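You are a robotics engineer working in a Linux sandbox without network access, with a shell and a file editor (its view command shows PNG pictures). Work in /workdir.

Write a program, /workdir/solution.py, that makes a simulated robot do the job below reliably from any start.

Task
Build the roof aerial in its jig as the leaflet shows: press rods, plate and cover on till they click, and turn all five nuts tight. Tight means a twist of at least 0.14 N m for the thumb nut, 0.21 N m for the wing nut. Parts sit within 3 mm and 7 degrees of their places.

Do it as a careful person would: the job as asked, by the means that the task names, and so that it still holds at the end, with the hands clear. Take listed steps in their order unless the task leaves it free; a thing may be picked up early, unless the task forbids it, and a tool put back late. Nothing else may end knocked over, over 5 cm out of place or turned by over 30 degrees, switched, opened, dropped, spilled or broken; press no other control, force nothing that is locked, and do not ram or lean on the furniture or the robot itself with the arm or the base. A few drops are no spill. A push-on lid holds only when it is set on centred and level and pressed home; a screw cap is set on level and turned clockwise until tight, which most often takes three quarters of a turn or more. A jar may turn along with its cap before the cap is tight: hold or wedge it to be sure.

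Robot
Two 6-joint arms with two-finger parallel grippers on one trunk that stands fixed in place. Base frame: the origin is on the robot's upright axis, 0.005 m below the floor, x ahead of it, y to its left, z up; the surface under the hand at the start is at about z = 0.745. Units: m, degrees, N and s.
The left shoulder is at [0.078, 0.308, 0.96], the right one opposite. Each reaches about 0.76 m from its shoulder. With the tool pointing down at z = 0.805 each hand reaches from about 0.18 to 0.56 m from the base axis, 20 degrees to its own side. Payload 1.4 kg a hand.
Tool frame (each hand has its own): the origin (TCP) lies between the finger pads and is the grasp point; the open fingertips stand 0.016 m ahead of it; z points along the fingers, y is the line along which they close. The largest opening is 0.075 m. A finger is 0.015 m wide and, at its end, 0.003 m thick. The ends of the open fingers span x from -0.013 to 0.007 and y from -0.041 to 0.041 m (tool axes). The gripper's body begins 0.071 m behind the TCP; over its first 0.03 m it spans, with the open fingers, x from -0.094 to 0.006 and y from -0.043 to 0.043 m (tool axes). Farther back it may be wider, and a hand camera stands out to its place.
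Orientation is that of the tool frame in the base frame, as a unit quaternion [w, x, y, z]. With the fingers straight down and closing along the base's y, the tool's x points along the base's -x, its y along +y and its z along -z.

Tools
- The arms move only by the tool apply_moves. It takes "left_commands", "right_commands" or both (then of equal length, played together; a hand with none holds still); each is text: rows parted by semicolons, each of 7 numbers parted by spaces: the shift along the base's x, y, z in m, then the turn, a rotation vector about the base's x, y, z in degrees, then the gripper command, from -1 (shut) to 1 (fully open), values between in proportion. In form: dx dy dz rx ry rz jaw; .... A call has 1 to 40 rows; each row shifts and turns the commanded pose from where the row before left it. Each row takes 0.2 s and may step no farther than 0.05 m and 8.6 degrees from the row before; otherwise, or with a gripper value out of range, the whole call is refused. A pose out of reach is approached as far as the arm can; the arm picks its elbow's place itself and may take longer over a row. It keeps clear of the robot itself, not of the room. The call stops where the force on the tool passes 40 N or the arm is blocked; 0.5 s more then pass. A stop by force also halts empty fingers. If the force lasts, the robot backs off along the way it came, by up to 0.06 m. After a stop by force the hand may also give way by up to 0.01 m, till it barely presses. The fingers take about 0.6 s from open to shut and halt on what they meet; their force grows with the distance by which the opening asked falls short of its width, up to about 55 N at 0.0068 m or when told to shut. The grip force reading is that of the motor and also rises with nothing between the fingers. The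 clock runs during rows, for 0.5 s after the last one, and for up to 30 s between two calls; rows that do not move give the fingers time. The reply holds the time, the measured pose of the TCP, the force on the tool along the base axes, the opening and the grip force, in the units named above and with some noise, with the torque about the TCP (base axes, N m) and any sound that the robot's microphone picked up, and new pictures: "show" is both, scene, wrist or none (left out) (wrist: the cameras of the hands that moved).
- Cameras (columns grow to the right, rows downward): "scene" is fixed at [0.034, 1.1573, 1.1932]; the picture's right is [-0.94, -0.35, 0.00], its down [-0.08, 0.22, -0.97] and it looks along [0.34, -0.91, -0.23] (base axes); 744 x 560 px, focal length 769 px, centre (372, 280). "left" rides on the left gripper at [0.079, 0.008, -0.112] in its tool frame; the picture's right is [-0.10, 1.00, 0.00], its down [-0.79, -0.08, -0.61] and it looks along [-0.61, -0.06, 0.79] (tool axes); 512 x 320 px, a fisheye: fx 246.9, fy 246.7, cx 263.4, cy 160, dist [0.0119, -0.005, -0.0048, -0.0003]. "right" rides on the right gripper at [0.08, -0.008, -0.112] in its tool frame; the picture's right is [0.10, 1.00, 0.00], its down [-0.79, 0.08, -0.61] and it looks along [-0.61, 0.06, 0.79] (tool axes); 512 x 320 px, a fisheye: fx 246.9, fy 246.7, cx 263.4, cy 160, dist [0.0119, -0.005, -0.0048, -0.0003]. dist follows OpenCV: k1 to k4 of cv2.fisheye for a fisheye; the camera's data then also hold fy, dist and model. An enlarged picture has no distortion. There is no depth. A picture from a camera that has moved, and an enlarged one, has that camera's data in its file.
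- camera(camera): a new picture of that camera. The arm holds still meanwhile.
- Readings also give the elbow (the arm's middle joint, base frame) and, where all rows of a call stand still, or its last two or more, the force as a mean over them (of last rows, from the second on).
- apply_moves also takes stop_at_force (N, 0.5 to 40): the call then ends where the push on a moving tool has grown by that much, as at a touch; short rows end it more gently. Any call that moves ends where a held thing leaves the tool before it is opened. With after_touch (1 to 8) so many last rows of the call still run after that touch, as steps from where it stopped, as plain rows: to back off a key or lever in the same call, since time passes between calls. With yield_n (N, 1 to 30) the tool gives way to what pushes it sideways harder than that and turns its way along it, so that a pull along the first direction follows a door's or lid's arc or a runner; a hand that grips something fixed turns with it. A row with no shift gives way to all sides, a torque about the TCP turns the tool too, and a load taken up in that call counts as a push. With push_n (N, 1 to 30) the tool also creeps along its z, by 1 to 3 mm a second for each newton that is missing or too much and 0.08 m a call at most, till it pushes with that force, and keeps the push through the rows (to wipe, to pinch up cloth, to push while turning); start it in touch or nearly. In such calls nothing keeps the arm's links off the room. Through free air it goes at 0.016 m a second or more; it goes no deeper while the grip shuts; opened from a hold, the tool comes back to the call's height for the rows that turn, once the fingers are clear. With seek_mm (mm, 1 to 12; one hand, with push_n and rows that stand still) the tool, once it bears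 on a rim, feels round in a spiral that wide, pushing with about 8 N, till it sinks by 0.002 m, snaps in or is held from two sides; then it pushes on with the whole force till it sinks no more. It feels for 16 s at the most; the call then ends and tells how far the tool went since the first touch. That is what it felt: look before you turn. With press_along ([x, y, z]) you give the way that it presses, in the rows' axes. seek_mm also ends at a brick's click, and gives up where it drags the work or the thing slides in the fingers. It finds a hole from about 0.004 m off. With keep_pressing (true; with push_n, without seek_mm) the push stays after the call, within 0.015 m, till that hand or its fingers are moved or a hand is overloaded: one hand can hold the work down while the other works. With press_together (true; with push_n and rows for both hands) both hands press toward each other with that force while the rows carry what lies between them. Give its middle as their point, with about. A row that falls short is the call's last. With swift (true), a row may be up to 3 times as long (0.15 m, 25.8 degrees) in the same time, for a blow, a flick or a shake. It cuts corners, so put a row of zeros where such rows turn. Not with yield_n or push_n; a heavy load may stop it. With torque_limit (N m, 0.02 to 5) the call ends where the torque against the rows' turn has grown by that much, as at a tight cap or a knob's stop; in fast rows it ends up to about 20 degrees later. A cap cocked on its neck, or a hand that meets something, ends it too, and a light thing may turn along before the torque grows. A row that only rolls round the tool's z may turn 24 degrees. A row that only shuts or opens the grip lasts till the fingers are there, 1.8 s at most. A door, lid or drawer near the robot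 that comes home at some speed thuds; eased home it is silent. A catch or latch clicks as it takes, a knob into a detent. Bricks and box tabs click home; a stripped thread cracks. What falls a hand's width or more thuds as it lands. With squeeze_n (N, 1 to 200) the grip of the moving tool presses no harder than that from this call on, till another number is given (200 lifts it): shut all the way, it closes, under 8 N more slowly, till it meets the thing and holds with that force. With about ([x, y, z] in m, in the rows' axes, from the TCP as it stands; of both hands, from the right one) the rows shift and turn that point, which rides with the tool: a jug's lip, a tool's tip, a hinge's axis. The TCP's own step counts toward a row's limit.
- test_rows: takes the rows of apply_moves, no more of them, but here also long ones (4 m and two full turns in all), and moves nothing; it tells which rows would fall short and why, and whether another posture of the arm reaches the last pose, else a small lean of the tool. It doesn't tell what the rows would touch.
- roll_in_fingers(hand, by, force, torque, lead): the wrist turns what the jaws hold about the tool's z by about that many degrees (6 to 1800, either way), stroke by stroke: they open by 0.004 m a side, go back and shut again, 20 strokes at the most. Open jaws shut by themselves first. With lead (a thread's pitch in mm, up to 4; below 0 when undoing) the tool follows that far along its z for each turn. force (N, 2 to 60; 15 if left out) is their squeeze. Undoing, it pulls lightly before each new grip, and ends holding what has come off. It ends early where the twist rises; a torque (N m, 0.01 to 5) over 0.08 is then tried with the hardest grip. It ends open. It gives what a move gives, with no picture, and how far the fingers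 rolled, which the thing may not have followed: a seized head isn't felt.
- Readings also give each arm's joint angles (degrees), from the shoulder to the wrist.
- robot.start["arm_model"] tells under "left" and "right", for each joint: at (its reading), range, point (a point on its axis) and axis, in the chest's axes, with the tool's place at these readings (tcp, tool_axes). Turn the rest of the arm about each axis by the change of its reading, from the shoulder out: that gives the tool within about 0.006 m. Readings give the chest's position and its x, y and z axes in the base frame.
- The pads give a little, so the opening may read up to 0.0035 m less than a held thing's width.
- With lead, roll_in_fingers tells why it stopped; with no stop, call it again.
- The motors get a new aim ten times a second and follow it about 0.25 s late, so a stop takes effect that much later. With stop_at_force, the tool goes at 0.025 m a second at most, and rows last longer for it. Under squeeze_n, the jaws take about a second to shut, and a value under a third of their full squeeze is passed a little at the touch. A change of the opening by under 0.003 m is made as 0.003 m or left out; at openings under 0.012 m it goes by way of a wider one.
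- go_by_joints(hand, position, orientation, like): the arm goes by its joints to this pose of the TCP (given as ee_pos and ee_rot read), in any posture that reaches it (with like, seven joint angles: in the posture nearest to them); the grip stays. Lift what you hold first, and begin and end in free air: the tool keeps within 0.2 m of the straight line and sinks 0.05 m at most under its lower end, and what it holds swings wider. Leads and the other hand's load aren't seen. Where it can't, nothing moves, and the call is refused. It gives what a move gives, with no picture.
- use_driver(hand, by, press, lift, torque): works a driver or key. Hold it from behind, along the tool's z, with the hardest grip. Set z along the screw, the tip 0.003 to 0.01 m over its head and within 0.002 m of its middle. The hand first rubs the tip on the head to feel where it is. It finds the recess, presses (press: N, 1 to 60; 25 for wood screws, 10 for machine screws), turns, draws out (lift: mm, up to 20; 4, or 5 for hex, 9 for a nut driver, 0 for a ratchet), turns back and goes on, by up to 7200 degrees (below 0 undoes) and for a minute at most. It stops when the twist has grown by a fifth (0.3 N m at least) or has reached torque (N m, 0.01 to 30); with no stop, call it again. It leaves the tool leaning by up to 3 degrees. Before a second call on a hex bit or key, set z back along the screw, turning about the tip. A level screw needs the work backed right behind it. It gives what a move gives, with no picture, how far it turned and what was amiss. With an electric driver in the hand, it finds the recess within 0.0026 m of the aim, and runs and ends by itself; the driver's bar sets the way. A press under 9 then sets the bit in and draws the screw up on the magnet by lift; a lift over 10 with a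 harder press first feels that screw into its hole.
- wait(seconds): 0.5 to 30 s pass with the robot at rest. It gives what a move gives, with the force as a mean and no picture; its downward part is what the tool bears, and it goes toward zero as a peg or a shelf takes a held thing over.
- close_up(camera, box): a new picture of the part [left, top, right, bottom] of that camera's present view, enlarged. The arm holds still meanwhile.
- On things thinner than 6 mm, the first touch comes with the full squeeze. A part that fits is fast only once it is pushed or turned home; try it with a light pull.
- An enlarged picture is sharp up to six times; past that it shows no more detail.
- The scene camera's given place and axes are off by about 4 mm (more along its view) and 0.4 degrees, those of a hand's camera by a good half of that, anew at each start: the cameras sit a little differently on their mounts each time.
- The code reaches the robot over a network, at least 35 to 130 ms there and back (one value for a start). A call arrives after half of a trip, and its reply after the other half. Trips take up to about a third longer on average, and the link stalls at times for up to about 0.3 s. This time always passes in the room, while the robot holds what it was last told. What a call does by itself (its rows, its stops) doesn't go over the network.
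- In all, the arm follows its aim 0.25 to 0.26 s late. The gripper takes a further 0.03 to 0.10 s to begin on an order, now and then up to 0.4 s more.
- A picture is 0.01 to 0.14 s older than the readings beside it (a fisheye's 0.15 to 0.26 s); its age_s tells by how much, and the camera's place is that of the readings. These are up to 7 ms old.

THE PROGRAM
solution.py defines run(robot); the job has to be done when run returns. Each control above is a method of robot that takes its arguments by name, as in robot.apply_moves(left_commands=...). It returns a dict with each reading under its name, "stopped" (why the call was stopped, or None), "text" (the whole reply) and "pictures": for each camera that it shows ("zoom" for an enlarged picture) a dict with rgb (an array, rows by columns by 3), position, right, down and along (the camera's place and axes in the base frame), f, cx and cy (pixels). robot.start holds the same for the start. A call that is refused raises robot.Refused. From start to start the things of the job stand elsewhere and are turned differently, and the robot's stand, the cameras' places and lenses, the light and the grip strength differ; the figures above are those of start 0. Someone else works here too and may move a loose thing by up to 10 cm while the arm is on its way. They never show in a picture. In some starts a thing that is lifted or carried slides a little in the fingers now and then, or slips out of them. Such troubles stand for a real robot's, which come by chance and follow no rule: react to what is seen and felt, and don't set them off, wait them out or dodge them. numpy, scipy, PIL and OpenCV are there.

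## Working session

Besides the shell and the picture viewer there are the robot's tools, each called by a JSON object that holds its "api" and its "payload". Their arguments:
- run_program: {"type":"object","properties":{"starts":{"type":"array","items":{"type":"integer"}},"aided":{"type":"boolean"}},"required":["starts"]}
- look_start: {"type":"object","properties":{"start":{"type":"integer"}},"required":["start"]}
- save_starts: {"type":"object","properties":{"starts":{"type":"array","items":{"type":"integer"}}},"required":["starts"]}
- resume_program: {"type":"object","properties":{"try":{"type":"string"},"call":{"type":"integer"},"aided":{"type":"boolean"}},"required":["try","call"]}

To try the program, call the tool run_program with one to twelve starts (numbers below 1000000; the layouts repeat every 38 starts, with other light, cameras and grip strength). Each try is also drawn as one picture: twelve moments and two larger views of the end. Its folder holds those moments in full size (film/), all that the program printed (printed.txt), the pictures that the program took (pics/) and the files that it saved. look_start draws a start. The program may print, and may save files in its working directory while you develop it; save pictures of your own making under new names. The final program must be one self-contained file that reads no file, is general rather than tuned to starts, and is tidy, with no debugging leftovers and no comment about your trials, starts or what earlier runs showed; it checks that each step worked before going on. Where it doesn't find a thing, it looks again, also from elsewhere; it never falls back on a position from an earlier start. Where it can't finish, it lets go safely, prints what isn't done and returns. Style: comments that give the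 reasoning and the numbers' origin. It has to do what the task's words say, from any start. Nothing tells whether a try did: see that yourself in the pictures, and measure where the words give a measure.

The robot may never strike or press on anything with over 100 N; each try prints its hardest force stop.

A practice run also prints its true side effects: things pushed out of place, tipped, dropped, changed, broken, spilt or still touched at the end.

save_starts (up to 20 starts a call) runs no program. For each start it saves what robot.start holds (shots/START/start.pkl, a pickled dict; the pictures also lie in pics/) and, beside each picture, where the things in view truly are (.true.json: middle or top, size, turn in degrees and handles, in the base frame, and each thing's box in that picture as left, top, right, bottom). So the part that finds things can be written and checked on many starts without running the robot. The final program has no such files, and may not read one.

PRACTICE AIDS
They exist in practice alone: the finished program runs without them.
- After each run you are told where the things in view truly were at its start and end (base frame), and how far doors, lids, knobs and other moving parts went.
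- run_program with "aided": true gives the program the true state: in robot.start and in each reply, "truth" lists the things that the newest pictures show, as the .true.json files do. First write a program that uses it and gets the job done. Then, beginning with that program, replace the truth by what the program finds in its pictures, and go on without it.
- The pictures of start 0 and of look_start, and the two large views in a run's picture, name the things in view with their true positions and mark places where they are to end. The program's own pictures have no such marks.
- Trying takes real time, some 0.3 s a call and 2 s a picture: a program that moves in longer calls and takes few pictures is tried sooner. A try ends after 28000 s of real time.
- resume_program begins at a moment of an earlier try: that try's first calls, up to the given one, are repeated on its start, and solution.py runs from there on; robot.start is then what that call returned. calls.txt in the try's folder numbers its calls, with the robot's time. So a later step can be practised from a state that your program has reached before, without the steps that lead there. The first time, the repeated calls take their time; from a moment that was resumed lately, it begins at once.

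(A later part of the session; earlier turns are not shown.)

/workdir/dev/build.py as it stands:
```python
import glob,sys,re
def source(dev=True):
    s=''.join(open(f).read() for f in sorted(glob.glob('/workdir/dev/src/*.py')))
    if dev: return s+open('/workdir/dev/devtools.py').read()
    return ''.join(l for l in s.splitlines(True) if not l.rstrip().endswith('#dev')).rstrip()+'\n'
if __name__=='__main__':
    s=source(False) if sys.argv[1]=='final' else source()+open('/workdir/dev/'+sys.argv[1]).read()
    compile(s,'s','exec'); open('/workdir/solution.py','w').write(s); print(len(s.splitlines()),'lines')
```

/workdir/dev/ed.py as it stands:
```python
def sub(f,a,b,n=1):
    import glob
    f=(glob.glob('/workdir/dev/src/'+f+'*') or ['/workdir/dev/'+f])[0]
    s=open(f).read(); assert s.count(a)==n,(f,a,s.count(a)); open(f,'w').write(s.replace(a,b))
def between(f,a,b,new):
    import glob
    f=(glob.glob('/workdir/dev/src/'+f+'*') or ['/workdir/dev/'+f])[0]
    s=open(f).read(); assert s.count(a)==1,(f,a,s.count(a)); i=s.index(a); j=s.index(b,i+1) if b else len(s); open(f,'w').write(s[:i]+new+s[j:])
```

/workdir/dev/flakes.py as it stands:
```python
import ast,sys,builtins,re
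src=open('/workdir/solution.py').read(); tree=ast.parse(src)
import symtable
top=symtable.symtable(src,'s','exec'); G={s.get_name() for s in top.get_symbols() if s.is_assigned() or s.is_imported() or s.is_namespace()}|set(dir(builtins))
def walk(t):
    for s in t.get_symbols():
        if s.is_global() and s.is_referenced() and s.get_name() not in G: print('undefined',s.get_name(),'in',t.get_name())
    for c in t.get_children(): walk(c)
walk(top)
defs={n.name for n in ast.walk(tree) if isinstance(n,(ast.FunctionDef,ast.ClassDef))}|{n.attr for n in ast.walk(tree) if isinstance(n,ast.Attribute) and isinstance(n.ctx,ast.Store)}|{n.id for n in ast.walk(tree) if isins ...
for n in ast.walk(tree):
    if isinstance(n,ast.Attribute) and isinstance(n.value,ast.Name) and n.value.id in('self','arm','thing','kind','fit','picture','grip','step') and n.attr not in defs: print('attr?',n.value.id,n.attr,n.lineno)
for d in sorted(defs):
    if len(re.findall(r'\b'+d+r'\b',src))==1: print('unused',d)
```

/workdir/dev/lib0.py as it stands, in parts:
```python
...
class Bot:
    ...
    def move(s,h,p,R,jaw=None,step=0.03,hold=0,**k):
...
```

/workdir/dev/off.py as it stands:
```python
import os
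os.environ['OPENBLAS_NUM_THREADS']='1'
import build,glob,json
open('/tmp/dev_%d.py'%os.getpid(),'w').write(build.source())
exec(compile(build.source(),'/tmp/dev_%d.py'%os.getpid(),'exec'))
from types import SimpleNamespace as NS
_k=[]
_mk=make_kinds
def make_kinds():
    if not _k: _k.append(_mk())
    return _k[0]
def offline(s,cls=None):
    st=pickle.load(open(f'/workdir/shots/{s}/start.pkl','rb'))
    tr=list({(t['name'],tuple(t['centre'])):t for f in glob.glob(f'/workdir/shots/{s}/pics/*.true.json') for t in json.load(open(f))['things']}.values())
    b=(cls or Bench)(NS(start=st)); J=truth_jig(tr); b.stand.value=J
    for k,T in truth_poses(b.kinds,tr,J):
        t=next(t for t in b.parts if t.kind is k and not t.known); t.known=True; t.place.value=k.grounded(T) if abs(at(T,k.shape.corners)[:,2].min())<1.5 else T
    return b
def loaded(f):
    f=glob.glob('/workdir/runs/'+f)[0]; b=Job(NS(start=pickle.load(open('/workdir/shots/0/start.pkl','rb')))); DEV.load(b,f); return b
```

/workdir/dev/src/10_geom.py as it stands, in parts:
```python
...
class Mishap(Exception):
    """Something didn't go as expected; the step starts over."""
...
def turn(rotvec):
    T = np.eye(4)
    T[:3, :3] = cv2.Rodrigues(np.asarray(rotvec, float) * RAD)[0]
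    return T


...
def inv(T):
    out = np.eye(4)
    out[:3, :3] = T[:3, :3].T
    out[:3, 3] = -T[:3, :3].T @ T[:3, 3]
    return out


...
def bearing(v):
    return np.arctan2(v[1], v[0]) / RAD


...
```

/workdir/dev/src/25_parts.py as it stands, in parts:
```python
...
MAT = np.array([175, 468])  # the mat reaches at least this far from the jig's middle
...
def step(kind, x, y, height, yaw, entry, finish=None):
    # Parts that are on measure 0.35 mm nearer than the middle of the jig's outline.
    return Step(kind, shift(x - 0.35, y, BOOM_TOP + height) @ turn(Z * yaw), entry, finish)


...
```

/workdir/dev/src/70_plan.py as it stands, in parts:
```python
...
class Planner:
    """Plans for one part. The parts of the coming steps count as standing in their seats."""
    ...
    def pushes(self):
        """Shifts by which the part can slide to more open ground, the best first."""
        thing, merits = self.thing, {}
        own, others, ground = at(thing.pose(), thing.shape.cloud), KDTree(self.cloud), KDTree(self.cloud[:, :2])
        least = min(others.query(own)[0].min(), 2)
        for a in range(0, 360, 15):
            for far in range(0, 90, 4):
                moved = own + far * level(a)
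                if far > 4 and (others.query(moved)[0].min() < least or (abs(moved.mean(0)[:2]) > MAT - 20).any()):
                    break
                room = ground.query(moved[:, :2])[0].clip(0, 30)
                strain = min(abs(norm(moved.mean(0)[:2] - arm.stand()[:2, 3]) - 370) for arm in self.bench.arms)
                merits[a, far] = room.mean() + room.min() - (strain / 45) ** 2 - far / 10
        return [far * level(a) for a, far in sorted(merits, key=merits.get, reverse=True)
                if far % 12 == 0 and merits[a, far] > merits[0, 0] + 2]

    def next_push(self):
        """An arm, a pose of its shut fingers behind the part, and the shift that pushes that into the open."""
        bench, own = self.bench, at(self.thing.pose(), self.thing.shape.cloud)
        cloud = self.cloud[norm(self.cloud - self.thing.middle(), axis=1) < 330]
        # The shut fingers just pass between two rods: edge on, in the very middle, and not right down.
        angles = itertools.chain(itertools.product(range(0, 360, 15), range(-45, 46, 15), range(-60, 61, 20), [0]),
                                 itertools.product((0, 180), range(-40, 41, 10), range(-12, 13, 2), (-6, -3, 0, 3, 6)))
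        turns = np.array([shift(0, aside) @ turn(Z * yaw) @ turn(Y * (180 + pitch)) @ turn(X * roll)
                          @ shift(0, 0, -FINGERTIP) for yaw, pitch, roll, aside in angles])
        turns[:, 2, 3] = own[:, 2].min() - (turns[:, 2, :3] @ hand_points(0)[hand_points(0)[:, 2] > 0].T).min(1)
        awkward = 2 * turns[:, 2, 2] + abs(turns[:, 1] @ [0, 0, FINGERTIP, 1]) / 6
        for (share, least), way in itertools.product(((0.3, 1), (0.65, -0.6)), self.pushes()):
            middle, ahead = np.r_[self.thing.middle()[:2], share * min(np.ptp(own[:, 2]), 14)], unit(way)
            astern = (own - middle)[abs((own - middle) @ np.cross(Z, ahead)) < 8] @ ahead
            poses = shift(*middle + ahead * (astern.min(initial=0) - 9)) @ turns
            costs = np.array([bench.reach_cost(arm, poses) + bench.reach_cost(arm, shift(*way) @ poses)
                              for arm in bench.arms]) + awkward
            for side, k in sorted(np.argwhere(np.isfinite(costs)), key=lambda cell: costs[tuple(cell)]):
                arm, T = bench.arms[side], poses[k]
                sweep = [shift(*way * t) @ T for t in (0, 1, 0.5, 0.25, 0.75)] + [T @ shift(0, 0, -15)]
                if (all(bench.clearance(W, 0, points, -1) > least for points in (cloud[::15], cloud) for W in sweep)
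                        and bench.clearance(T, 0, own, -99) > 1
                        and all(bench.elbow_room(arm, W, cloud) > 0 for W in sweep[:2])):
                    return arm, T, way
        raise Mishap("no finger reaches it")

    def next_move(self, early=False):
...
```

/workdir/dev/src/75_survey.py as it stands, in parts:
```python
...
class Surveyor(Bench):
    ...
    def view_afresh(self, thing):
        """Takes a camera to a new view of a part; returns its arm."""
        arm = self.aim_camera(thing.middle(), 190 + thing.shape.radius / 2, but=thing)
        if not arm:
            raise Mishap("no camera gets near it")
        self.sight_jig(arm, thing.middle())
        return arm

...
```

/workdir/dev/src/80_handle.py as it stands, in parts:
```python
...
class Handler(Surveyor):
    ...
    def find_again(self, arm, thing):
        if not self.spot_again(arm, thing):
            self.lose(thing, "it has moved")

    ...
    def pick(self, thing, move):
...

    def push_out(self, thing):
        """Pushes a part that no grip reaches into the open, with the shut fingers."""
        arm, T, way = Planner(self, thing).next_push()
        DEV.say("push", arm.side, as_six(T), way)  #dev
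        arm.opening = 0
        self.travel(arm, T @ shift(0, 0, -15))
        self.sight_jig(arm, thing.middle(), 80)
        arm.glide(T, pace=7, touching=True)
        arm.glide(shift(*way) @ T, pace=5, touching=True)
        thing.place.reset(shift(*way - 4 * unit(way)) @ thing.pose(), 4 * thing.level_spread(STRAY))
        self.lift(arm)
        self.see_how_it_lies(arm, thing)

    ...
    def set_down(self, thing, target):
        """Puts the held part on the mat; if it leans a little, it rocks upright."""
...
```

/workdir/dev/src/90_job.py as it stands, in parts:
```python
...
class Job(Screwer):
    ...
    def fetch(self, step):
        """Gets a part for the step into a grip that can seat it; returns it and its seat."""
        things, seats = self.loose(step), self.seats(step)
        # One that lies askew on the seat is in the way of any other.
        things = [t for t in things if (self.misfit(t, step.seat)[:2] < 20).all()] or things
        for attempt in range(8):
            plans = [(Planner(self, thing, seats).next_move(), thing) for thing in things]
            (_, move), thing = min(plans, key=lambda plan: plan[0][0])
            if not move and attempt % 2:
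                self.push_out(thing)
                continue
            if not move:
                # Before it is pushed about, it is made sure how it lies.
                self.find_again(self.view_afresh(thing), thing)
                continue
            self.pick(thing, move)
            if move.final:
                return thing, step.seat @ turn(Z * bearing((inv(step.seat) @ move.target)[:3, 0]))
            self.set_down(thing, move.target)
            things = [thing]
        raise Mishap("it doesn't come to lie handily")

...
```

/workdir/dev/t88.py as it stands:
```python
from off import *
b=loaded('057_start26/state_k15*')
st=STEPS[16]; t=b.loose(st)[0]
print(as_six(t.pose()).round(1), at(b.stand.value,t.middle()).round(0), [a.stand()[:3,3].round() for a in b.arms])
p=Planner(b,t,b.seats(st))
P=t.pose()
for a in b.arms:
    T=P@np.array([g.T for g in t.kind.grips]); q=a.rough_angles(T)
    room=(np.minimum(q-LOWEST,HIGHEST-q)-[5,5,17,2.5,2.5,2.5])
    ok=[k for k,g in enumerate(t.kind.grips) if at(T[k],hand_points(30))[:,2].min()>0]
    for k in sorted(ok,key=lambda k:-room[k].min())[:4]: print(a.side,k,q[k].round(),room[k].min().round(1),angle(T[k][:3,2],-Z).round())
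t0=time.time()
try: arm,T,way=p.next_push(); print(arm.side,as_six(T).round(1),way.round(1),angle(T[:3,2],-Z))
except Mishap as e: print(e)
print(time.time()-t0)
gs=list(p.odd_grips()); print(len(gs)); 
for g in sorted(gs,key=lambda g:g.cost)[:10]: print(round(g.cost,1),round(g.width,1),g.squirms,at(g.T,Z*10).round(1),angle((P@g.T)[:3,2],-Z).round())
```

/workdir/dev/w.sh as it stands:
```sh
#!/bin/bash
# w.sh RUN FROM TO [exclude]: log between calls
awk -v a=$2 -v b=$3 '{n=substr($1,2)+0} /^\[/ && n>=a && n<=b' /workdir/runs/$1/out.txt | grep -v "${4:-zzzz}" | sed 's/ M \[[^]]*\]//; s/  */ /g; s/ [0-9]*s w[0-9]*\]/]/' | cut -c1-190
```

```bash
cd /workdir/dev; sed -n 60,145p src/25_parts.py
```

```text
    for cap in ((-281.7, -277.7), (288.6, 292.6)):
        solids.append(box(9, cap, (28, top + 0.3), bevel=0.5))
    # The boom has half a millimetre of play in the wooden stops and cradles.
    for stop in ((-293, -282), (293.3, 304.3)):
        solids.append(box(16, stop, (0, 40), bevel=0.3, weight=0.3))
    for y in (222.4, -142.2):
        solids.append(box(9.5, (y - 7, y + 7), (0, 28), weight=0.3))
        solids += [box((9.5 * s, 24 * s), (y - 7, y + 7), (0, 42), bevel=0.3, weight=0.3) for s in SIDES]
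    return Shape(solids, [hole((0, y, top), 3) for y in ROD_HOLES + [PLATE_HOLE]], spacing=2)


def rod_shape(half):
    solids = [box(8, 13.8, (12, 26), bevel=1), tube((0, 0, 6), (0, 0, 12), 2.5, weight=0.3),
              tube((0, 8 - half, 19.5), (0, half - 8, 19.5), 4, weight=0.15)]
    for s in SIDES:
        solids += [box(8, (9.3 * s, 13.8 * s), (0, 12), bevel=0.5),
                   tube((0, (half - 7.7) * s, 19.5), (0, half * s, 19.5), 4.2, bevel=0.5)]
    return Shape(solids)


def plate_shape():
    solids = [box(25, 46, (12, 17), bevel=0.7)]
    for s in SIDES:
        solids += [box((18.8 * s, 21.2 * s), 42, (17, 22.4), bevel=0.7, weight=0.4),
                   box(20, (9.3 * s, 13.8 * s), (0, 12), weight=0),
                   *stud(0, 21 * s, 17, 34, 2.5)]
    return Shape(solids)


def dipole_shape():
    solids = [tube((23, -103, 6.5), (23, 103, 6.5), 3.5, weight=0.2)]
    for s in SIDES:
        bend = [(23.2 * np.cos(a), (103 + 23.2 * np.sin(a)) * s, 6.5) for a in np.linspace(0, np.pi, 7)]
        path = bend + [(-23.5, 38 * s, 6.5)]
        solids += [tube(a, b, 3.5, weight=0.2) for a, b in zip(path, path[1:])]
        solids.append(box((-31.7, -15.3), (12 * s, 40 * s), (0, 3)))
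    return Shape(solids, [hole((-23.5, 21 * s, 3), 3) for s in SIDES])


def balun_shape():
    return Shape([box(12, 31, (0, 3)), box(8, 5.7, (3, 14), bevel=2, weight=0.3)],
                 [hole((0, 21 * s, 3), 3) for s in SIDES])


def thumb_nut_shape():
    return Shape([tube((0, 0, 7), (0, 0, 16), 11.2, bevel=0.7), tube((0, 0, 0), (0, 0, 7), 7.4)],
                 [hole((0, 0, 16), 2.5)], spacing=1)


def cover_shape():
    return Shape([box(25, 46, (0, 30), bevel=0.7)])


def reflector_shape():
    solids = [box((-34.3, 35.8), 13.9, (11.5, 15.3)), box((-28.3, -16.3), 8.5, (15.3, 111.5), bevel=0.7)]
    solids += [box((-34.3, -4.1), (9.3 * s, 13.9 * s), (0, 11.5), weight=0.3) for s in SIDES]
    solids += [tube((-22.4, -135, z), (-22.4, 135, z), 2.5, weight=0.3) for z in (36.4, 70.5, 104.6)]
    return Shape(solids, [hole((22.2, 0, 15.3), 3.6)])


def washer_shape():
    return Shape([tube((0, 0, 0), (0, 0, 4), 11.6)], [hole((0, 0, 4), 3.3)], spacing=1)


def wing_nut_shape():
    wing = [(5, 0.7), (16.3, 9.3), (16.3, 19), (11, 19), (5, 8.3)]
    solids = [Solid([(x * s, y, z) for x, z in wing for y in (-1.5, 1.5)]) for s in SIDES]
    return Shape(solids + [tube((0, 0, 0), (0, 0, 9.3), 6.7)],
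                 [hole((0, 0, 9.3), 3.1, weight=1), hole((0, 0, 0), 3.1, axis=-Z, weight=1)], spacing=1)


def mirrored_profile(points):
    return [Solid([(x * s, y, z) for x, z in points for y in (-12, 12)]) for s in SIDES]


def saddle_shape():
    return Shape(mirrored_profile([(0, 0), (0, 3.5), (14, 13.7), (46, 13.7), (46, 0)]),
                 [hole((34 * s, 0, 13.7), 3.5) for s in SIDES])


def strap_shape():
    return Shape(mirrored_profile([(0, 14.5), (0, 17.5), (15.2, 3), (15.2, 0)])
                 + mirrored_profile([(15.2, 0), (15.2, 3), (46, 3), (46, 0)]),
                 [hole((34 * s, 0, 3), 3.5) for s in SIDES])
```

```bash
cd /workdir/dev; cat > e.py <<'EOF'
from ed import *
sub('70','''        least = min(others.query(own)[0].min(), 2)
''','''        least, bounds = min(others.query(own)[0].min(), 2), np.maximum(MAT - 20, abs(own.mean(0)[:2]))
''')
sub('70','(abs(moved.mean(0)[:2]) > MAT - 20).any()','(abs(moved.mean(0)[:2]) > bounds).any()')
EOF
python e.py; python t88.py | sed -n 10,12p
```

```text
right [ 218.7 -299.9   19.2  -94.2  103.6  -23. ] [-72.7 -42.    0. ] 42.273515391257234
0.32160520553588867
8
```

```bash
cd /workdir/runs; for d in 04[4-9]_* 05*; do [ -f $d/out.txt ] && grep -h " plan \| gap \|MISHAP\| push " $d/out.txt | grep -v " F \[" | awk -v d=$d '/ plan /{ for(i=1;i<=NF;i++) if($i ~ /^[0-9]+\.[0-9]+$/){c=$i;break}; if(c>8 && $0 !~ /inf/){p=$0;sub(/.*plan /,"",p); gsub(/ +/," ",p); n=1} else n=0; next} n==1{q=$0; sub(/.*\] +/,"",q); print d, substr(p,1,125), "=>", substr(q,1,30); n=0}' ; done | head -50; grep -l " push " */out.txt | tr '\n' ' '
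```

```text
044_start2 saddle 8.94 right via [ -52.7 -158.7 13.3] -> [-85. -48. 8.5] up 91 45 w 14.05 tip [-13. 4.2 6.7] lean 4 45 => gap 13.0 14.05 51.0
044_start2 saddle 10.68 left via [ -48.9 -175.9 18.7] -> [-85. -98. 8.5] up 145 45 w 14.32 tip [15.9 4.5 6.8] lean 56 55 => gap 13.3 14.32 50.7
044_start2 plate 20.68 right via [-114.3 9.1 41.9] -> [-105. 182. 39.1] up 180 70 w 41.07 tip [-23.8 -24.4 13.5] lean 33 80 => gap 0.0 41.07 37.2
044_start2 plate 20.66 right via [-113.9 9.3 41.7] -> [-105. 182. 39.1] up 179 70 w 41.07 tip [-23.8 -24.4 13.5] lean 32 80 => MISHAP it has moved
044_start2 plate 12.23 right via [-91.8 129.6 29.3] -> [-105. 252. 11.5] up 151 35 w 22.9 tip [-14.8 -9.7 11.8] lean 54 63 => gap 22.2 22.9 50.6
044_start2 balun 27.79 left via [ -79.1 -231.7 17.9] -> [-125. -18. 29.9] up 123 75 w 17.45 tip [-4.5 23.6 -1.4] lean 40 51 => MISHAP it has moved
044_start2 balun 19.53 right via [ -51.3 -140.4 39.8] -> [-85. -78. 29.9] up 112 75 w 24.93 tip [ 2.5 -3.2 7.1] lean 34 11 => MISHAP it has moved
044_start2 balun 16.43 left via [ -60.3 -152.9 69.4] -> [-85. -78. 9.2] up 119 50 w 15.85 tip [ 1.9 -8.6 6.6] lean 62 60 => MISHAP it has moved
044_start2 balun 10.62 left via [-124.2 -227.4 76.2] -> [-105. -28. 9.2] up 123 50 w 14.22 tip [-3. 1.6 6.9] lean 38 43 => MISHAP it has moved
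044_start2 cover 8.94 left via [-102.5 66.6 0.1] -> [-105. 122. 0.] up 0 0 w 50.07 tip [-0.7 50.9 23.9] lean 13 13 => MISHAP it has moved
044_start2 cover 10.24 left via [-92.3 14.3 0.1] -> [-105. 122. 0.] up 0 0 w 51.29 tip [-0.5 45.3 20.9] lean 11 11 => gap 50.9 51.29 51.5
044_start2 cover 10.03 left via [34.1 47.1 15.4] -> [-105. 122. 26.4] up 48 35 w 50.1 tip [ 0.1 40.9 17. ] lean 57 15 => MISHAP it has moved
044_start9 saddle 14.84 right via [ 10.1 -200.3 0. ] -> [ 65. -228. 0.] up 0 0 w 26.36 tip [17.8 -1.1 7.4] lean 40 40 => gap 24.0 26.36 58.0
044_start9 strap 13.95 right via [ -87.5 -161. 28. ] -> [-75. 42. 43.2] up 154 70 w 27.01 tip [-12.1 1.5 5.4] lean 39 50 => MISHAP it has moved
044_start9 strap 14.18 right via [ -88.2 -159.5 27.2] -> [ 65. -218. 43.2] up 158 70 w 24.0 tip [-12.6 0. 6.5] lean 35 60 => gap 0.0 24.0 44.9
044_start9 strap 14.2 right via [ -88.3 -160.1 28.2] -> [ 65. -218. 43.2] up 157 70 w 24.0 tip [-12.6 0. 6.5] lean 34 60 => gap 0.0 24.0 44.8
044_start9 strap 14.23 right via [ -88.3 -160. 29.1] -> [ 65. -218. 43.2] up 156 70 w 24.0 tip [-12.6 0. 6.5] lean 34 60 => gap 0.0 24.0 44.4
044_start9 strap 14.22 left via [ -88.3 -160.6 29.3] -> [-105. 112. 43.2] up 155 70 w 24.0 tip [24.6 0. 4.4] lean 52 40 => MISHAP it has moved
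044_start9 strap 14.21 right via [ -87.9 -159.6 27.3] -> [ 65. -218. 43.2] up 157 70 w 24.0 tip [-12.6 0. 6.5] lean 35 60 => gap 0.0 24.0 44.7
044_start9 strap 14.25 right via [ -88.4 -159.9 28.5] -> [ 65. -218. 43.2] up 156 70 w 24.0 tip [-12.6 0. 6.5] lean 34 60 => MISHAP it has moved
044_start9 strap 14.19 right via [ -88.4 -159.1 27.8] -> [ 65. -218. 43.2] up 157 70 w 24.0 tip [-12.6 0. 6.5] lean 34 60 => gap 0.0 24.0 44.3
044_start9 strap 14.2 right via [ -88.3 -159.4 28.4] -> [ 65. -218. 43.2] up 156 70 w 24.0 tip [-12.6 0. 6.5] lean 34 60 => MISHAP it has moved
044_start9 strap 14.2 right via [ -88.2 -159.1 27. ] -> [ 65. -218. 43.2] up 158 70 w 24.0 tip [-12.6 0. 6.5] lean 34 60 => gap 0.0 24.0 44.5
044_start9 strap 14.22 right via [ -88.3 -160.4 28.4] -> [ 65. -218. 43.2] up 156 70 w 24.0 tip [-12.6 0. 6.5] lean 34 60 => gap 0.0 24.0 44.0
044_start9 strap 14.25 right via [ -88. -158.7 28.9] -> [ 65. -218. 43.2] up 155 70 w 24.0 tip [-12.6 0. 6.5] lean 34 60 => gap 0.0 24.0 45.0
044_start9 strap 14.24 left via [ -88.3 -159.6 29.4] -> [-105. 112. 43.2] up 155 70 w 24.0 tip [24.6 0. 4.4] lean 52 40 => MISHAP it has moved
044_start9 strap 14.2 right via [ -88.1 -159.6 27.6] -> [ 65. -218. 43.2] up 158 70 w 24.0 tip [-12.6 0. 6.5] lean 34 60 => gap 0.0 24.0 44.7
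044_start9 strap 14.22 right via [ -88. -159.6 28.2] -> [ 65. -218. 43.2] up 157 70 w 24.0 tip [-12.6 0. 6.5] lean 34 60 => gap 0.0 24.0 44.8
044_start9 strap 14.23 right via [ -88.3 -159.2 28.8] -> [ 65. -218. 43.2] up 156 70 w 24.0 tip [-12.6 0. 6.5] lean 34 60 => gap 0.0 24.0 44.5
044_start9 strap 14.22 left via [ -88.2 -159.6 29. ] -> [-105. 112. 43.2] up 155 70 w 24.0 tip [24.6 0. 4.4] lean 52 40 => MISHAP it has moved
044_start9 strap 14.01 right via [ -87.4 -160.2 27.7] -> [-75. 42. 43.2] up 157 70 w 27.01 tip [-12.1 1.5 5.4] lean 41 50 => MISHAP it has moved
044_start9 plate 20.38 left via [-106.7 12.9 28.7] -> [ -75. -238. 39.1] up 153 70 w 41.79 tip [-8.2 25.5 13. ] lean 43 83 => gap 38.9 41.79 58.3
044_start9 plate 20.14 left via [ -98.1 -223.2 29.3] -> [-135. -68. 39.1] up 151 70 w 41.93 tip [-11.7 23.9 14.7] lean 31 78 => gap 38.2 41.93 58.1
045_start11 medium rod 8.16 left via [196.6 340.4 8. ] -> [-81.5 423.3 8. ] up 90 90 w 27.6 tip [3. 0. 7.7] lean 30 30 => gap 0.0 7.93 40.7
045_start11 medium rod 8.16 left via [196.6 340.4 8. ] -> [-81.5 423.3 8. ] up 90 90 w 27.6 tip [3. 0. 7.7] lean 30 30 => gap 6.5 7.93 53.2
045_start17 plate 8.41 left via [-31.3 -86. -0.3] -> [-85. 62. 11.5] up 1 35 w 43.28 tip [ 8.9 -32.1 18.4] lean 36 2 => gap 41.4 43.28 56.1
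046_start6 cover 11.99 right via [128.2 68.7 -0. ] -> [-105. -228. 0.1] up 0 0 w 52.89 tip [-1.1 37.6 20.8] lean 47 47 => gap 0.0 52.89 41.4
046_start6 cover 12.58 right via [128.4 69.2 -0. ] -> [-145. 92. 0.1] up 0 0 w 52.89 tip [-1.1 37.6 20.8] lean 47 47 => MISHAP it lies otherwise than 
046_start6 cover 15.12 left via [143.2 77.7 -0. ] -> [-145. -108. 0.] up 0 0 w 53.04 tip [ -1.1 -28.9 19.3] lean 42 42 => gap 50.1 53.04 53.5
046_start6 medium rod 15.81 left via [213.5 312.1 8. ] -> [-123.9 118.8 8.1] up 90 90 w 37.53 tip [-4.5 3.8 15.8] lean 46 46 => gap 26.5 27.6 53.8
046_start6 medium rod 15.85 left via [213.5 312. 8. ] -> [-123.9 118.8 8.1] up 90 90 w 37.53 tip [-4.5 3.8 15.8] lean 46 46 => gap 24.8 37.53 54.1
046_start6 medium rod 16.36 left via [213.6 312.1 8.1] -> [-123.9 118.8 8.1] up 90 90 w 37.53 tip [-4.5 3.8 15.8] lean 46 46 => MISHAP it lies otherwise than 
046_start6 medium rod 10.53 left via [236.3 314.2 8.1] -> [-73.7 58.5 8. ] up 90 90 w 8.0 tip [ 3.2 -22.8 19.5] lean 45 45 => gap 6.4 8.0 53.7
047_start43 wing nut 17.33 right via [-60.4 80.7 16.8] -> [ 79.5 -254.9 10.9] up 119 119 w 24.63 tip [ 5.9 -4.8 4.8] lean 11 11 => gap 12.2 24.63 55.2
047_start54 cover 9.54 left via [-138.6 39.9 0.1] -> [134.9 131.9 0.4] up 0 0 w 52.22 tip [ 0.8 -35. 21.1] lean 27 27 => gap 52.2 52.22 49.5
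047_start54 wing nut NONE [ 75.2 350.7 18.4 -169.9 -45.3 1.8] => gap 32.0 32.6 49.8
048_start43 wing nut NONE [-58.7 81.3 13.2 88.6 91.7 54.4] => MISHAP no camera gets near it
048_start43 wing nut NONE [-58.7 81.3 13.2 88.6 91.7 54.4] => MISHAP no camera gets near it
048_start43 wing nut NONE [-58.7 81.3 13.2 88.6 91.7 54.4] => MISHAP no camera gets near it
048_start43 wing nut NONE [-58.7 81.3 13.2 88.6 91.7 54.4] => MISHAP no camera gets near it
007_start5/out.txt 008_start5/out.txt 053_start53/out.txt 
```

```bash
cd /workdir/dev; cat > e.py <<'EOF'
from ed import *
between('90','''            if not move and attempt % 2:''','''        raise Mishap("it doesn't come to lie handily")''','''            # A push is surer than a grip in which the part may squirm, so it gets two tries first.
            push = (not move or move.grip.squirms and attempt < 4) and Planner(self, thing).next_push()
            if move and not push:
                self.pick(thing, move)
                if move.final:
                    return thing, step.seat @ turn(Z * bearing((inv(step.seat) @ move.target)[:3, 0]))
                self.set_down(thing, move.target)
                things = [thing]
            elif attempt % 2 == 0:
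                # Before it is pushed about, it is made sure how it lies.
                self.find_again(self.view_afresh(thing), thing)
            elif push:
                self.push_out(thing, *push)
            else:
                raise Mishap("no finger reaches it")
''')
sub('80','''    def push_out(self, thing):
        """Pushes a part that no grip reaches into the open, with the shut fingers."""
        arm, T, way = Planner(self, thing).next_push()
''','''    def push_out(self, thing, arm, T, way):
        """Pushes a part that no good grip reaches into the open: the shut fingers go to T, and shift by way."""
''')
sub('70','''                    return arm, T, way
        raise Mishap("no finger reaches it")
''','''                    return arm, T, way
''')
sub('70','''"""An arm, a pose of its shut fingers behind the part, and the shift that pushes that into the open."""''','''"""An arm, a pose of its shut fingers behind the part, and a shift that pushes that into the open, if any."""''')
EOF
python e.py; python build.py final && python flakes.py; python build.py r11.py; cat > conf <<'EOF'
dict(limit=1200, drop={64:[],102:[],58:['reflector'],59:['reflector']}, steps={64:[16],102:[16],58:[13],59:[13]})
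EOF
```

```text
2819 lines
attr? grip _replace 993
attr? grip _replace 2547
attr? picture get 400
attr? picture get 403
unused __array_ufunc__
unused __matmul__
unused __rmatmul__
unused run
2976 lines
```

{"api": "run_program", "payload": {"starts": [64,102,58,59], "aided": true}}

```text
start 64: the program ran to its end; ended at 224 s after 145 calls; force stops 0; side effects: none; picture: runs/059_start64/film.png
truly, at the start (base frame, m): dipole loop middle [0.499, -0.29, 0.76], turned -85.0 degrees; balun board middle [0.588, 0.3, 0.761], turned 5.0 degrees; reflector grid middle [0.505, -0.369, 0.802], turned 95.0 degrees; nylon washer middle [0.404, -0.11, 0.756], turned -85.0 degrees; mast saddle middle [0.702, -0.242, 0.751], turned -78.0 degrees; mast strap middle [0.63, -0.153, 0.763], turned -85.0 degrees; short director rod middle [0.355, 0.459, 0.757], turned -85.0 degrees; short director rod middle [0.53, 0.396, 0.757], turned -85.0 degrees; medium director rod middle [0.36, 0.383, 0.757], turned -85.0 degrees; medium director rod middle [0.654, 0.374, 0.752], turned -7.0 degrees; medium director rod middle [0.352, 0.496, 0.757], turned -85.0 degrees; long director rod middle [0.358, 0.421, 0.757], turned -85.0 degrees; long director rod middle [0.526, 0.57, 0.743], turned -111.0 degrees; terminal plate middle [0.346, 0.307, 0.761], turned -176.0 degrees; thumb nut middle [0.556, 0.014, 0.752], turned 22.0 degrees; thumb nut middle [0.529, 0.094, 0.752], turned -38.0 degrees
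truly, at the end (base frame, m): dipole loop middle [0.499, -0.29, 0.76], turned -85.0 degrees; balun board middle [0.588, 0.3, 0.761], turned 5.0 degrees; reflector grid middle [0.505, -0.369, 0.802], turned 95.0 degrees; nylon washer middle [0.404, -0.11, 0.756], turned -85.0 degrees; mast saddle middle [0.489, -0.178, 0.797], turned 94.0 degrees; mast strap middle [0.63, -0.153, 0.763], turned -85.0 degrees; short director rod middle [0.355, 0.459, 0.757], turned -85.0 degrees; short director rod middle [0.53, 0.396, 0.757], turned -85.0 degrees; medium director rod middle [0.36, 0.383, 0.757], turned -85.0 degrees; medium director rod middle [0.654, 0.374, 0.752], turned -7.0 degrees; medium director rod middle [0.352, 0.496, 0.757], turned -85.0 degrees; long director rod middle [0.358, 0.421, 0.757], turned -85.0 degrees; long director rod middle [0.526, 0.57, 0.743], turned -111.0 degrees; terminal plate middle [0.346, 0.307, 0.761], turned -176.0 degrees; thumb nut middle [0.556, 0.014, 0.752], turned 22.0 degrees; thumb nut middle [0.529, 0.094, 0.752], turned -38.0 degrees

start 102: the program ran to its end; ended at 239 s after 155 calls; force stops 0; side effects: none; picture: runs/059_start102/film.png
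truly, at the start (base frame, m): dipole loop middle [0.499, -0.29, 0.763], turned -85.0 degrees; balun board middle [0.588, 0.3, 0.764], turned 5.0 degrees; reflector grid middle [0.505, -0.369, 0.805], turned 95.0 degrees; nylon washer middle [0.404, -0.11, 0.759], turned -85.0 degrees; mast saddle middle [0.702, -0.242, 0.754], turned -78.0 degrees; mast strap middle [0.63, -0.153, 0.766], turned -85.0 degrees; short director rod middle [0.355, 0.459, 0.76], turned -85.0 degrees; short director rod middle [0.53, 0.396, 0.76], turned -85.0 degrees; medium director rod middle [0.36, 0.383, 0.76], turned -85.0 degrees; medium director rod middle [0.654, 0.374, 0.755], turned -7.0 degrees; medium director rod middle [0.352, 0.496, 0.76], turned -85.0 degrees; long director rod middle [0.358, 0.421, 0.76], turned -85.0 degrees; long director rod middle [0.526, 0.57, 0.745], turned -111.0 degrees; terminal plate middle [0.346, 0.307, 0.764], turned -176.0 degrees; thumb nut middle [0.556, 0.014, 0.755], turned 22.0 degrees; thumb nut middle [0.529, 0.094, 0.755], turned -38.0 degrees
truly, at the end (base frame, m): dipole loop middle [0.499, -0.29, 0.763], turned -85.0 degrees; balun board middle [0.588, 0.3, 0.764], turned 5.0 degrees; reflector grid middle [0.505, -0.369, 0.805], turned 95.0 degrees; nylon washer middle [0.404, -0.11, 0.759], turned -85.0 degrees; mast saddle middle [0.489, -0.178, 0.8], turned 94.0 degrees; mast strap middle [0.63, -0.153, 0.766], turned -85.0 degrees; short director rod middle [0.355, 0.459, 0.76], turned -85.0 degrees; short director rod middle [0.53, 0.396, 0.76], turned -85.0 degrees; medium director rod middle [0.36, 0.383, 0.76], turned -85.0 degrees; medium director rod middle [0.654, 0.374, 0.755], turned -7.0 degrees; medium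 director rod middle [0.352, 0.496, 0.76], turned -85.0 degrees; long director rod middle [0.358, 0.421, 0.76], turned -85.0 degrees; long director rod middle [0.526, 0.57, 0.745], turned -111.0 degrees; terminal plate middle [0.346, 0.307, 0.764], turned -176.0 degrees; thumb nut middle [0.556, 0.014, 0.755], turned 22.0 degrees; thumb nut middle [0.529, 0.094, 0.755], turned -38.0 degrees

start 58: the program ran to its end; ended at 624 s after 434 calls; force stops 0; side effects: ae grid on the floor; picture: runs/059_start58/film.png
truly, at the start (base frame, m): dipole loop middle [0.414, -0.434, 0.764], turned -94.0 degrees; balun board middle [0.584, 0.138, 0.765], turned -4.0 degrees; reflector grid middle [0.409, -0.513, 0.806], turned 86.0 degrees; nylon washer middle [0.346, -0.243, 0.76], turned -94.0 degrees; mast saddle middle [0.502, -0.312, 0.755], turned -94.0 degrees; mast strap middle [0.563, -0.316, 0.767], turned -94.0 degrees; short director rod middle [0.375, 0.328, 0.761], turned -94.0 degrees; short director rod middle [0.664, 0.21, 0.756], turned -54.0 degrees; medium director rod middle [0.371, 0.252, 0.761], turned -94.0 degrees; medium director rod middle [0.543, 0.279, 0.761], turned -94.0 degrees; medium director rod middle [0.616, 0.361, 0.756], turned -95.0 degrees; long director rod middle [0.373, 0.29, 0.761], turned -94.0 degrees; long director rod middle [0.545, 0.317, 0.761], turned -94.0 degrees; terminal plate middle [0.354, 0.173, 0.765], turned -158.0 degrees; thumb nut middle [0.521, -0.137, 0.756], turned -75.0 degrees; thumb nut middle [0.346, 0.07, 0.756], turned 109.0 degrees
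truly, at the end (base frame, m): dipole loop middle [0.414, -0.434, 0.764], turned -93.0 degrees; balun board middle [0.584, 0.138, 0.765], turned -4.0 degrees; reflector grid middle [0.104, -0.285, 0.028], turned -47.0 degrees; nylon washer middle [0.311, -0.252, 0.759], turned 178.0 degrees; mast saddle middle [0.502, -0.312, 0.755], turned -94.0 degrees; mast strap middle [0.563, -0.316, 0.767], turned -94.0 degrees; short director rod middle [0.375, 0.328, 0.761], turned -94.0 degrees; short director rod middle [0.664, 0.21, 0.756], turned -54.0 degrees; medium director rod middle [0.371, 0.252, 0.761], turned -94.0 degrees; medium director rod middle [0.543, 0.279, 0.761], turned -94.0 degrees; medium director rod middle [0.616, 0.361, 0.756], turned -95.0 degrees; long director rod middle [0.373, 0.29, 0.761], turned -94.0 degrees; long director rod middle [0.545, 0.317, 0.761], turned -94.0 degrees; terminal plate middle [0.354, 0.173, 0.765], turned -158.0 degrees; thumb nut middle [0.521, -0.137, 0.756], turned -75.0 degrees; thumb nut middle [0.346, 0.07, 0.756], turned 109.0 degrees
At the reflector: it has slipped from the fingers.
At the reflector: it has fallen.

start 59: the program ran to its end; ended at 248 s after 159 calls; force stops 0; side effects: none; picture: runs/059_start59/film.png
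truly, at the start (base frame, m): dipole loop middle [0.488, -0.404, 0.777], turned -88.0 degrees; balun board middle [0.608, 0.182, 0.778], turned 2.0 degrees; reflector grid middle [0.491, -0.483, 0.819], turned 92.0 degrees; nylon washer middle [0.404, -0.219, 0.773], turned -88.0 degrees; mast saddle middle [0.565, -0.275, 0.768], turned -88.0 degrees; mast strap middle [0.627, -0.273, 0.78], turned -88.0 degrees; short director rod middle [0.383, 0.352, 0.774], turned -88.0 degrees; short director rod middle [0.553, 0.42, 0.769], turned 107.0 degrees; medium director rod middle [0.682, 0.237, 0.769], turned 157.0 degrees; medium director rod middle [0.554, 0.318, 0.774], turned -88.0 degrees; medium director rod middle [0.34, 0.275, 0.769], turned 90.0 degrees; long director rod middle [0.384, 0.314, 0.774], turned -88.0 degrees; long director rod middle [0.553, 0.356, 0.774], turned -88.0 degrees; terminal plate middle [0.362, 0.181, 0.778], turned -33.0 degrees; thumb nut middle [0.548, -0.033, 0.769], turned 1.0 degrees; thumb nut middle [0.525, 0.005, 0.769], turned -24.0 degrees
truly, at the end (base frame, m): dipole loop middle [0.488, -0.404, 0.777], turned -88.0 degrees; balun board middle [0.608, 0.182, 0.778], turned 2.0 degrees; reflector grid middle [0.482, -0.185, 0.851], turned -89.0 degrees; nylon washer middle [0.404, -0.219, 0.773], turned -88.0 degrees; mast saddle middle [0.565, -0.275, 0.768], turned -88.0 degrees; mast strap middle [0.627, -0.273, 0.78], turned -88.0 degrees; short director rod middle [0.383, 0.352, 0.774], turned -88.0 degrees; short director rod middle [0.553, 0.42, 0.769], turned 107.0 degrees; medium director rod middle [0.682, 0.237, 0.769], turned 157.0 degrees; medium director rod middle [0.554, 0.318, 0.774], turned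 -88.0 degrees; medium director rod middle [0.34, 0.275, 0.769], turned 90.0 degrees; long director rod middle [0.384, 0.314, 0.774], turned -88.0 degrees; long director rod middle [0.553, 0.356, 0.774], turned -88.0 degrees; terminal plate middle [0.362, 0.181, 0.778], turned -33.0 degrees; thumb nut middle [0.548, -0.033, 0.769], turned 1.0 degrees; thumb nut middle [0.525, 0.005, 0.769], turned -24.0 degrees
At the reflector: it has slipped from the fingers.
At the reflector: it has fallen.
```

```bash
cd /workdir/dev; for r in 64 102; do n=$(grep "STEP 0" /workdir/runs/059_start$r/out.txt | awk '{print substr($1,2)}'); ./w.sh 059_start$r $n 9999 "swing\|settle\|lift\|blob\|part \|sink\|seen\| jig " | head -24; echo; done; r=58;  n=$(grep "STEP 0" /workdir/runs/059_start$r/out.txt | awk '{print substr($1,2)}'); ./w.sh 059_start$r $n 9999 "swing\|settle\|lift\|blob\|part \|sink\|seen\| jig \|aim" | head -20
```

```text
[98] STEP 0 saddle
[98] plan saddle 15.0 right via [ 206.2 -309.2 0. ] -> [ -55. -238. 0.] up 0 0 w 43.42 tip [-31.7 -5.2 11. ] lean 49 49
[98] aim right [ 206.2 -309.3 6.9] 0.19 [ 5.5 56.9 58.1 26.8 1.3 -1.5] 0.0
[101] fit 66 r saddle sc 0.8 len 442 d [-1.2 1.5 -1.8] [0.1 0.2 0.2] sur 2.09
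[101] plan saddle 14.69 right via [ 206.3 -309. 0. ] -> [ -55. -238. 0.] up 0 0 w 45.28 tip [24.9 -2.9 8.4] lean 42 42
[101] push right [ 217. -288. 22.8 104.1 104.1 37.9] [-25.5 -25.5 0. ]
[107] fit 68 r saddle sc 0.81 len 382 d [12.8 20. -1.7] [0.5 0.8 2.6] sur 4.43
[107] plan saddle 11.86 right via [ 196.6 -313.1 -0.2] -> [ -55. -238. 0.] up 1 0 w 27.01 tip [-22.6 -1.1 11.4] lean 47 48
[109] fit 69 r saddle sc 0.78 len 459 d [2.5 0.6 0.2] [-0.3 0.1 0.1] sur 3.01
[113] gap 23.2 27.01 52.5
[115] fit 70 r saddle held sc 0.38 len 399 d [-0.9 1.2 5.5] [9.1 2.4 0.4] sur None
[116] fit 71 r saddle held sc 0.43 len 399 d [-1.1 0.8 5.4] [ 8.6 4.1 -0.2] sur None
[118] fit 72 r saddle held sc 0.44 len 310 d [-9.7 4.9 7.7] [20.8 15.2 10.9] sur None
[119] fit 73 r saddle held sc 0.49 len 308 d [-7.2 -0.7 5.6] [20.6 16.5 10.8] sur None
[120] down [-3.6 -1.1 4.5 -0.2 0.6 -0. ] F [-0.7, -0.7, -0.1] gap 23.2
[123] fit 74 r saddle sc 0.74 len 461 d [-4.2 -9.3 0.7] [ 0.5 0.3 17.6] sur 5.57
[123] plan saddle 1.12 right final [ -60.8 -244.9 0. ] -> [ -0.3 -228.1 48. ] up 0 0 w 24.0 tip [16. 0. 3.] lean 0 0
[125] fit 75 r saddle sc 0.82 len 404 d [ 1.2 -0.3 0.3] [ 0.1 0. -0. ] sur 1.59
[129] gap 23.2 24.0 53.0
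[131] fit 76 r saddle held sc 0.78 len 254 d [ 0.4 -1.5 0.4] [-0.2 -0.2 -0.1] sur 1.51
[133] fit 78 r saddle held sc 0.79 len 254 d [-0. 0.2 -0.1] [ 0.2 0.2 -0.1] sur 0.62
[135] fit 80 r saddle held sc 0.77 len 254 d [ 0. 0.1 -0.1] [ 0.1 0.3 -0. ] sur 0.39
[145] fit 82 r saddle sc 0.81 len 359 d [-0.7 -0.6 0.7] [-0.1 0.5 -0.1] sur 0.99
[145] end [-1. -0.7 0.4 -0.1 0.4 -0.1]

[97] STEP 0 saddle
[97] plan saddle 15.01 right via [ 205.9 -309.4 0. ] -> [ -55. -238. 0.] up 0 0 w 43.42 tip [-31.7 -5.2 11. ] lean 49 49
[97] aim right [ 205.9 -309.5 6.9] 0.21 [ 5.5 57.1 56.8 27.8 1.3 -1.2] 0.0
[100] fit 63 r saddle sc 0.81 len 442 d [-1.2 1.5 -2.1] [0.1 0.1 0.2] sur 2.14
[100] plan saddle 14.72 right via [ 206.1 -309.2 0. ] -> [ -55. -238. 0.] up 0 0 w 45.28 tip [24.9 -2.9 8.4] lean 42 42
[100] push right [ 216.8 -288.2 22.8 104.1 104.1 37.9] [-25.5 -25.5 0. ]
[106] fit 65 r saddle sc 0.82 len 399 d [15.1 18.9 -0.6] [0.1 0.3 2.8] sur 4.03
[106] plan saddle 11.79 right via [ 198.6 -314.6 -0.1] -> [ -55. -238. 0.] up 0 0 w 27.01 tip [-22.6 -1.1 11.4] lean 47 48
[108] fit 66 r saddle sc 0.78 len 459 d [ 0.5 1.7 -0.1] [-0.1 0.1 0.2] sur 1.96
[113] gap 23.2 27.01 52.7
[115] fit 67 r saddle held sc 0.34 len 250 d [-2.1 2.1 5.9] [11.2 8.6 0.7] sur None
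[116] fit 68 r saddle held sc 0.39 len 300 d [ 4.1 -1.1 6.5] [12.9 1.1 -5.2] sur None
[118] fit 69 r saddle held sc 0.43 len 311 d [-10.5 5.8 7.9] [21.2 18.7 11.3] sur None
[119] fit 70 r saddle held sc 0.31 len 312 d [-6.8 9.7 16.3] [23.6 8. 9.3] sur None
[120] down [-2.4 -2.7 6. -0.1 0.4 -0.2] F [0.8, 0.3, -0.9] gap 23.0
[123] fit 71 r saddle sc 0.75 len 461 d [-5.8 -6.5 0.9] [ 0.5 0.3 19.2] sur 5.63
[123] plan saddle 1.12 right final [ -61.4 -241.5 0. ] -> [ -0.3 -228.1 48. ] up 0 0 w 24.0 tip [16. 0. 3.] lean 0 0
[125] fit 72 r saddle sc 0.84 len 404 d [ 0.6 -1. -0.2] [ 0.1 -0. -0.1] sur 1.18
[130] gap 23.2 24.0 52.5
[132] fit 73 r saddle held sc 0.79 len 249 d [ 0.3 -1. 0.1] [-0.3 -0.2 0.2] sur 1.01
[134] fit 75 r saddle held sc 0.81 len 249 d [-0.1 0.2 -0.2] [0.3 0.2 0. ] sur 0.55
[136] fit 77 r saddle held sc 0.8 len 249 d [-0. 0.1 -0.1] [0.1 0.1 0. ] sur 0.25
[145] fit 79 r saddle held sc 0.79 len 249 d [-0. 0.1 -0.1] [0.2 0. 0. ] sur 0.5
[155] fit 81 r saddle sc 0.81 len 352 d [-0.4 0. -0.1] [-0.1 -0.1 0.2] sur 0.41

[94] STEP 0 reflector
[94] plan reflector 1.47 right final [ -0.5 -421.1 4.8] -> [ -0.3 -119.9 36.5] up 0 0 w 27.8 tip [3.3 0. 9.5] lean 10 10
[97] fit 63 r reflector sc 0.79 len 568 d [ 2. -1.4 -1.4] [0.5 0.4 0.1] sur 2.16
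[101] gap 26.8 27.8 53.9
[103] fit 64 r reflector held sc 0.72 len 409 d [-0. -0.1 0.8] [0.7 0.3 0.4] sur 1.07
[103] DROP reflector [ -75.6 -164. 89.6] 30.01
[106] !! apply_moves ['heard: thud, thud']
[106] MISHAP it has slipped from the fingers 
[107] MISHAP it has fallen 
[111] fit 66 r dipole sc 0.76 len 401 d [-0.6 -1. -0.1] [ 1.3 -0.1 0.2] sur 1.83
[112] fit 67 r washer sc 0.32 len 141 d [-0.5 -3.5 -1.4] [ 0.1 0.1 -0.4] sur None
[112] fit 71 r washer sc 0.32 len 141 d [-0.5 -3.5 -1.4] [ 0.1 0.1 -0.4] sur None
[113] fit 72 r wing nut sc 0.76 len 188 d [-1.2 -0.1 0. ] [-0.3 -0.2 -0.7] sur 2.49
[114] fit 73 r wing nut sc 0.75 len 192 d [-0.6 -0.4 0.1] [0.3 0.9 0.4] sur 2.58
[434] GiveUp the reflector isn't to be found
[434] FINISHED
```

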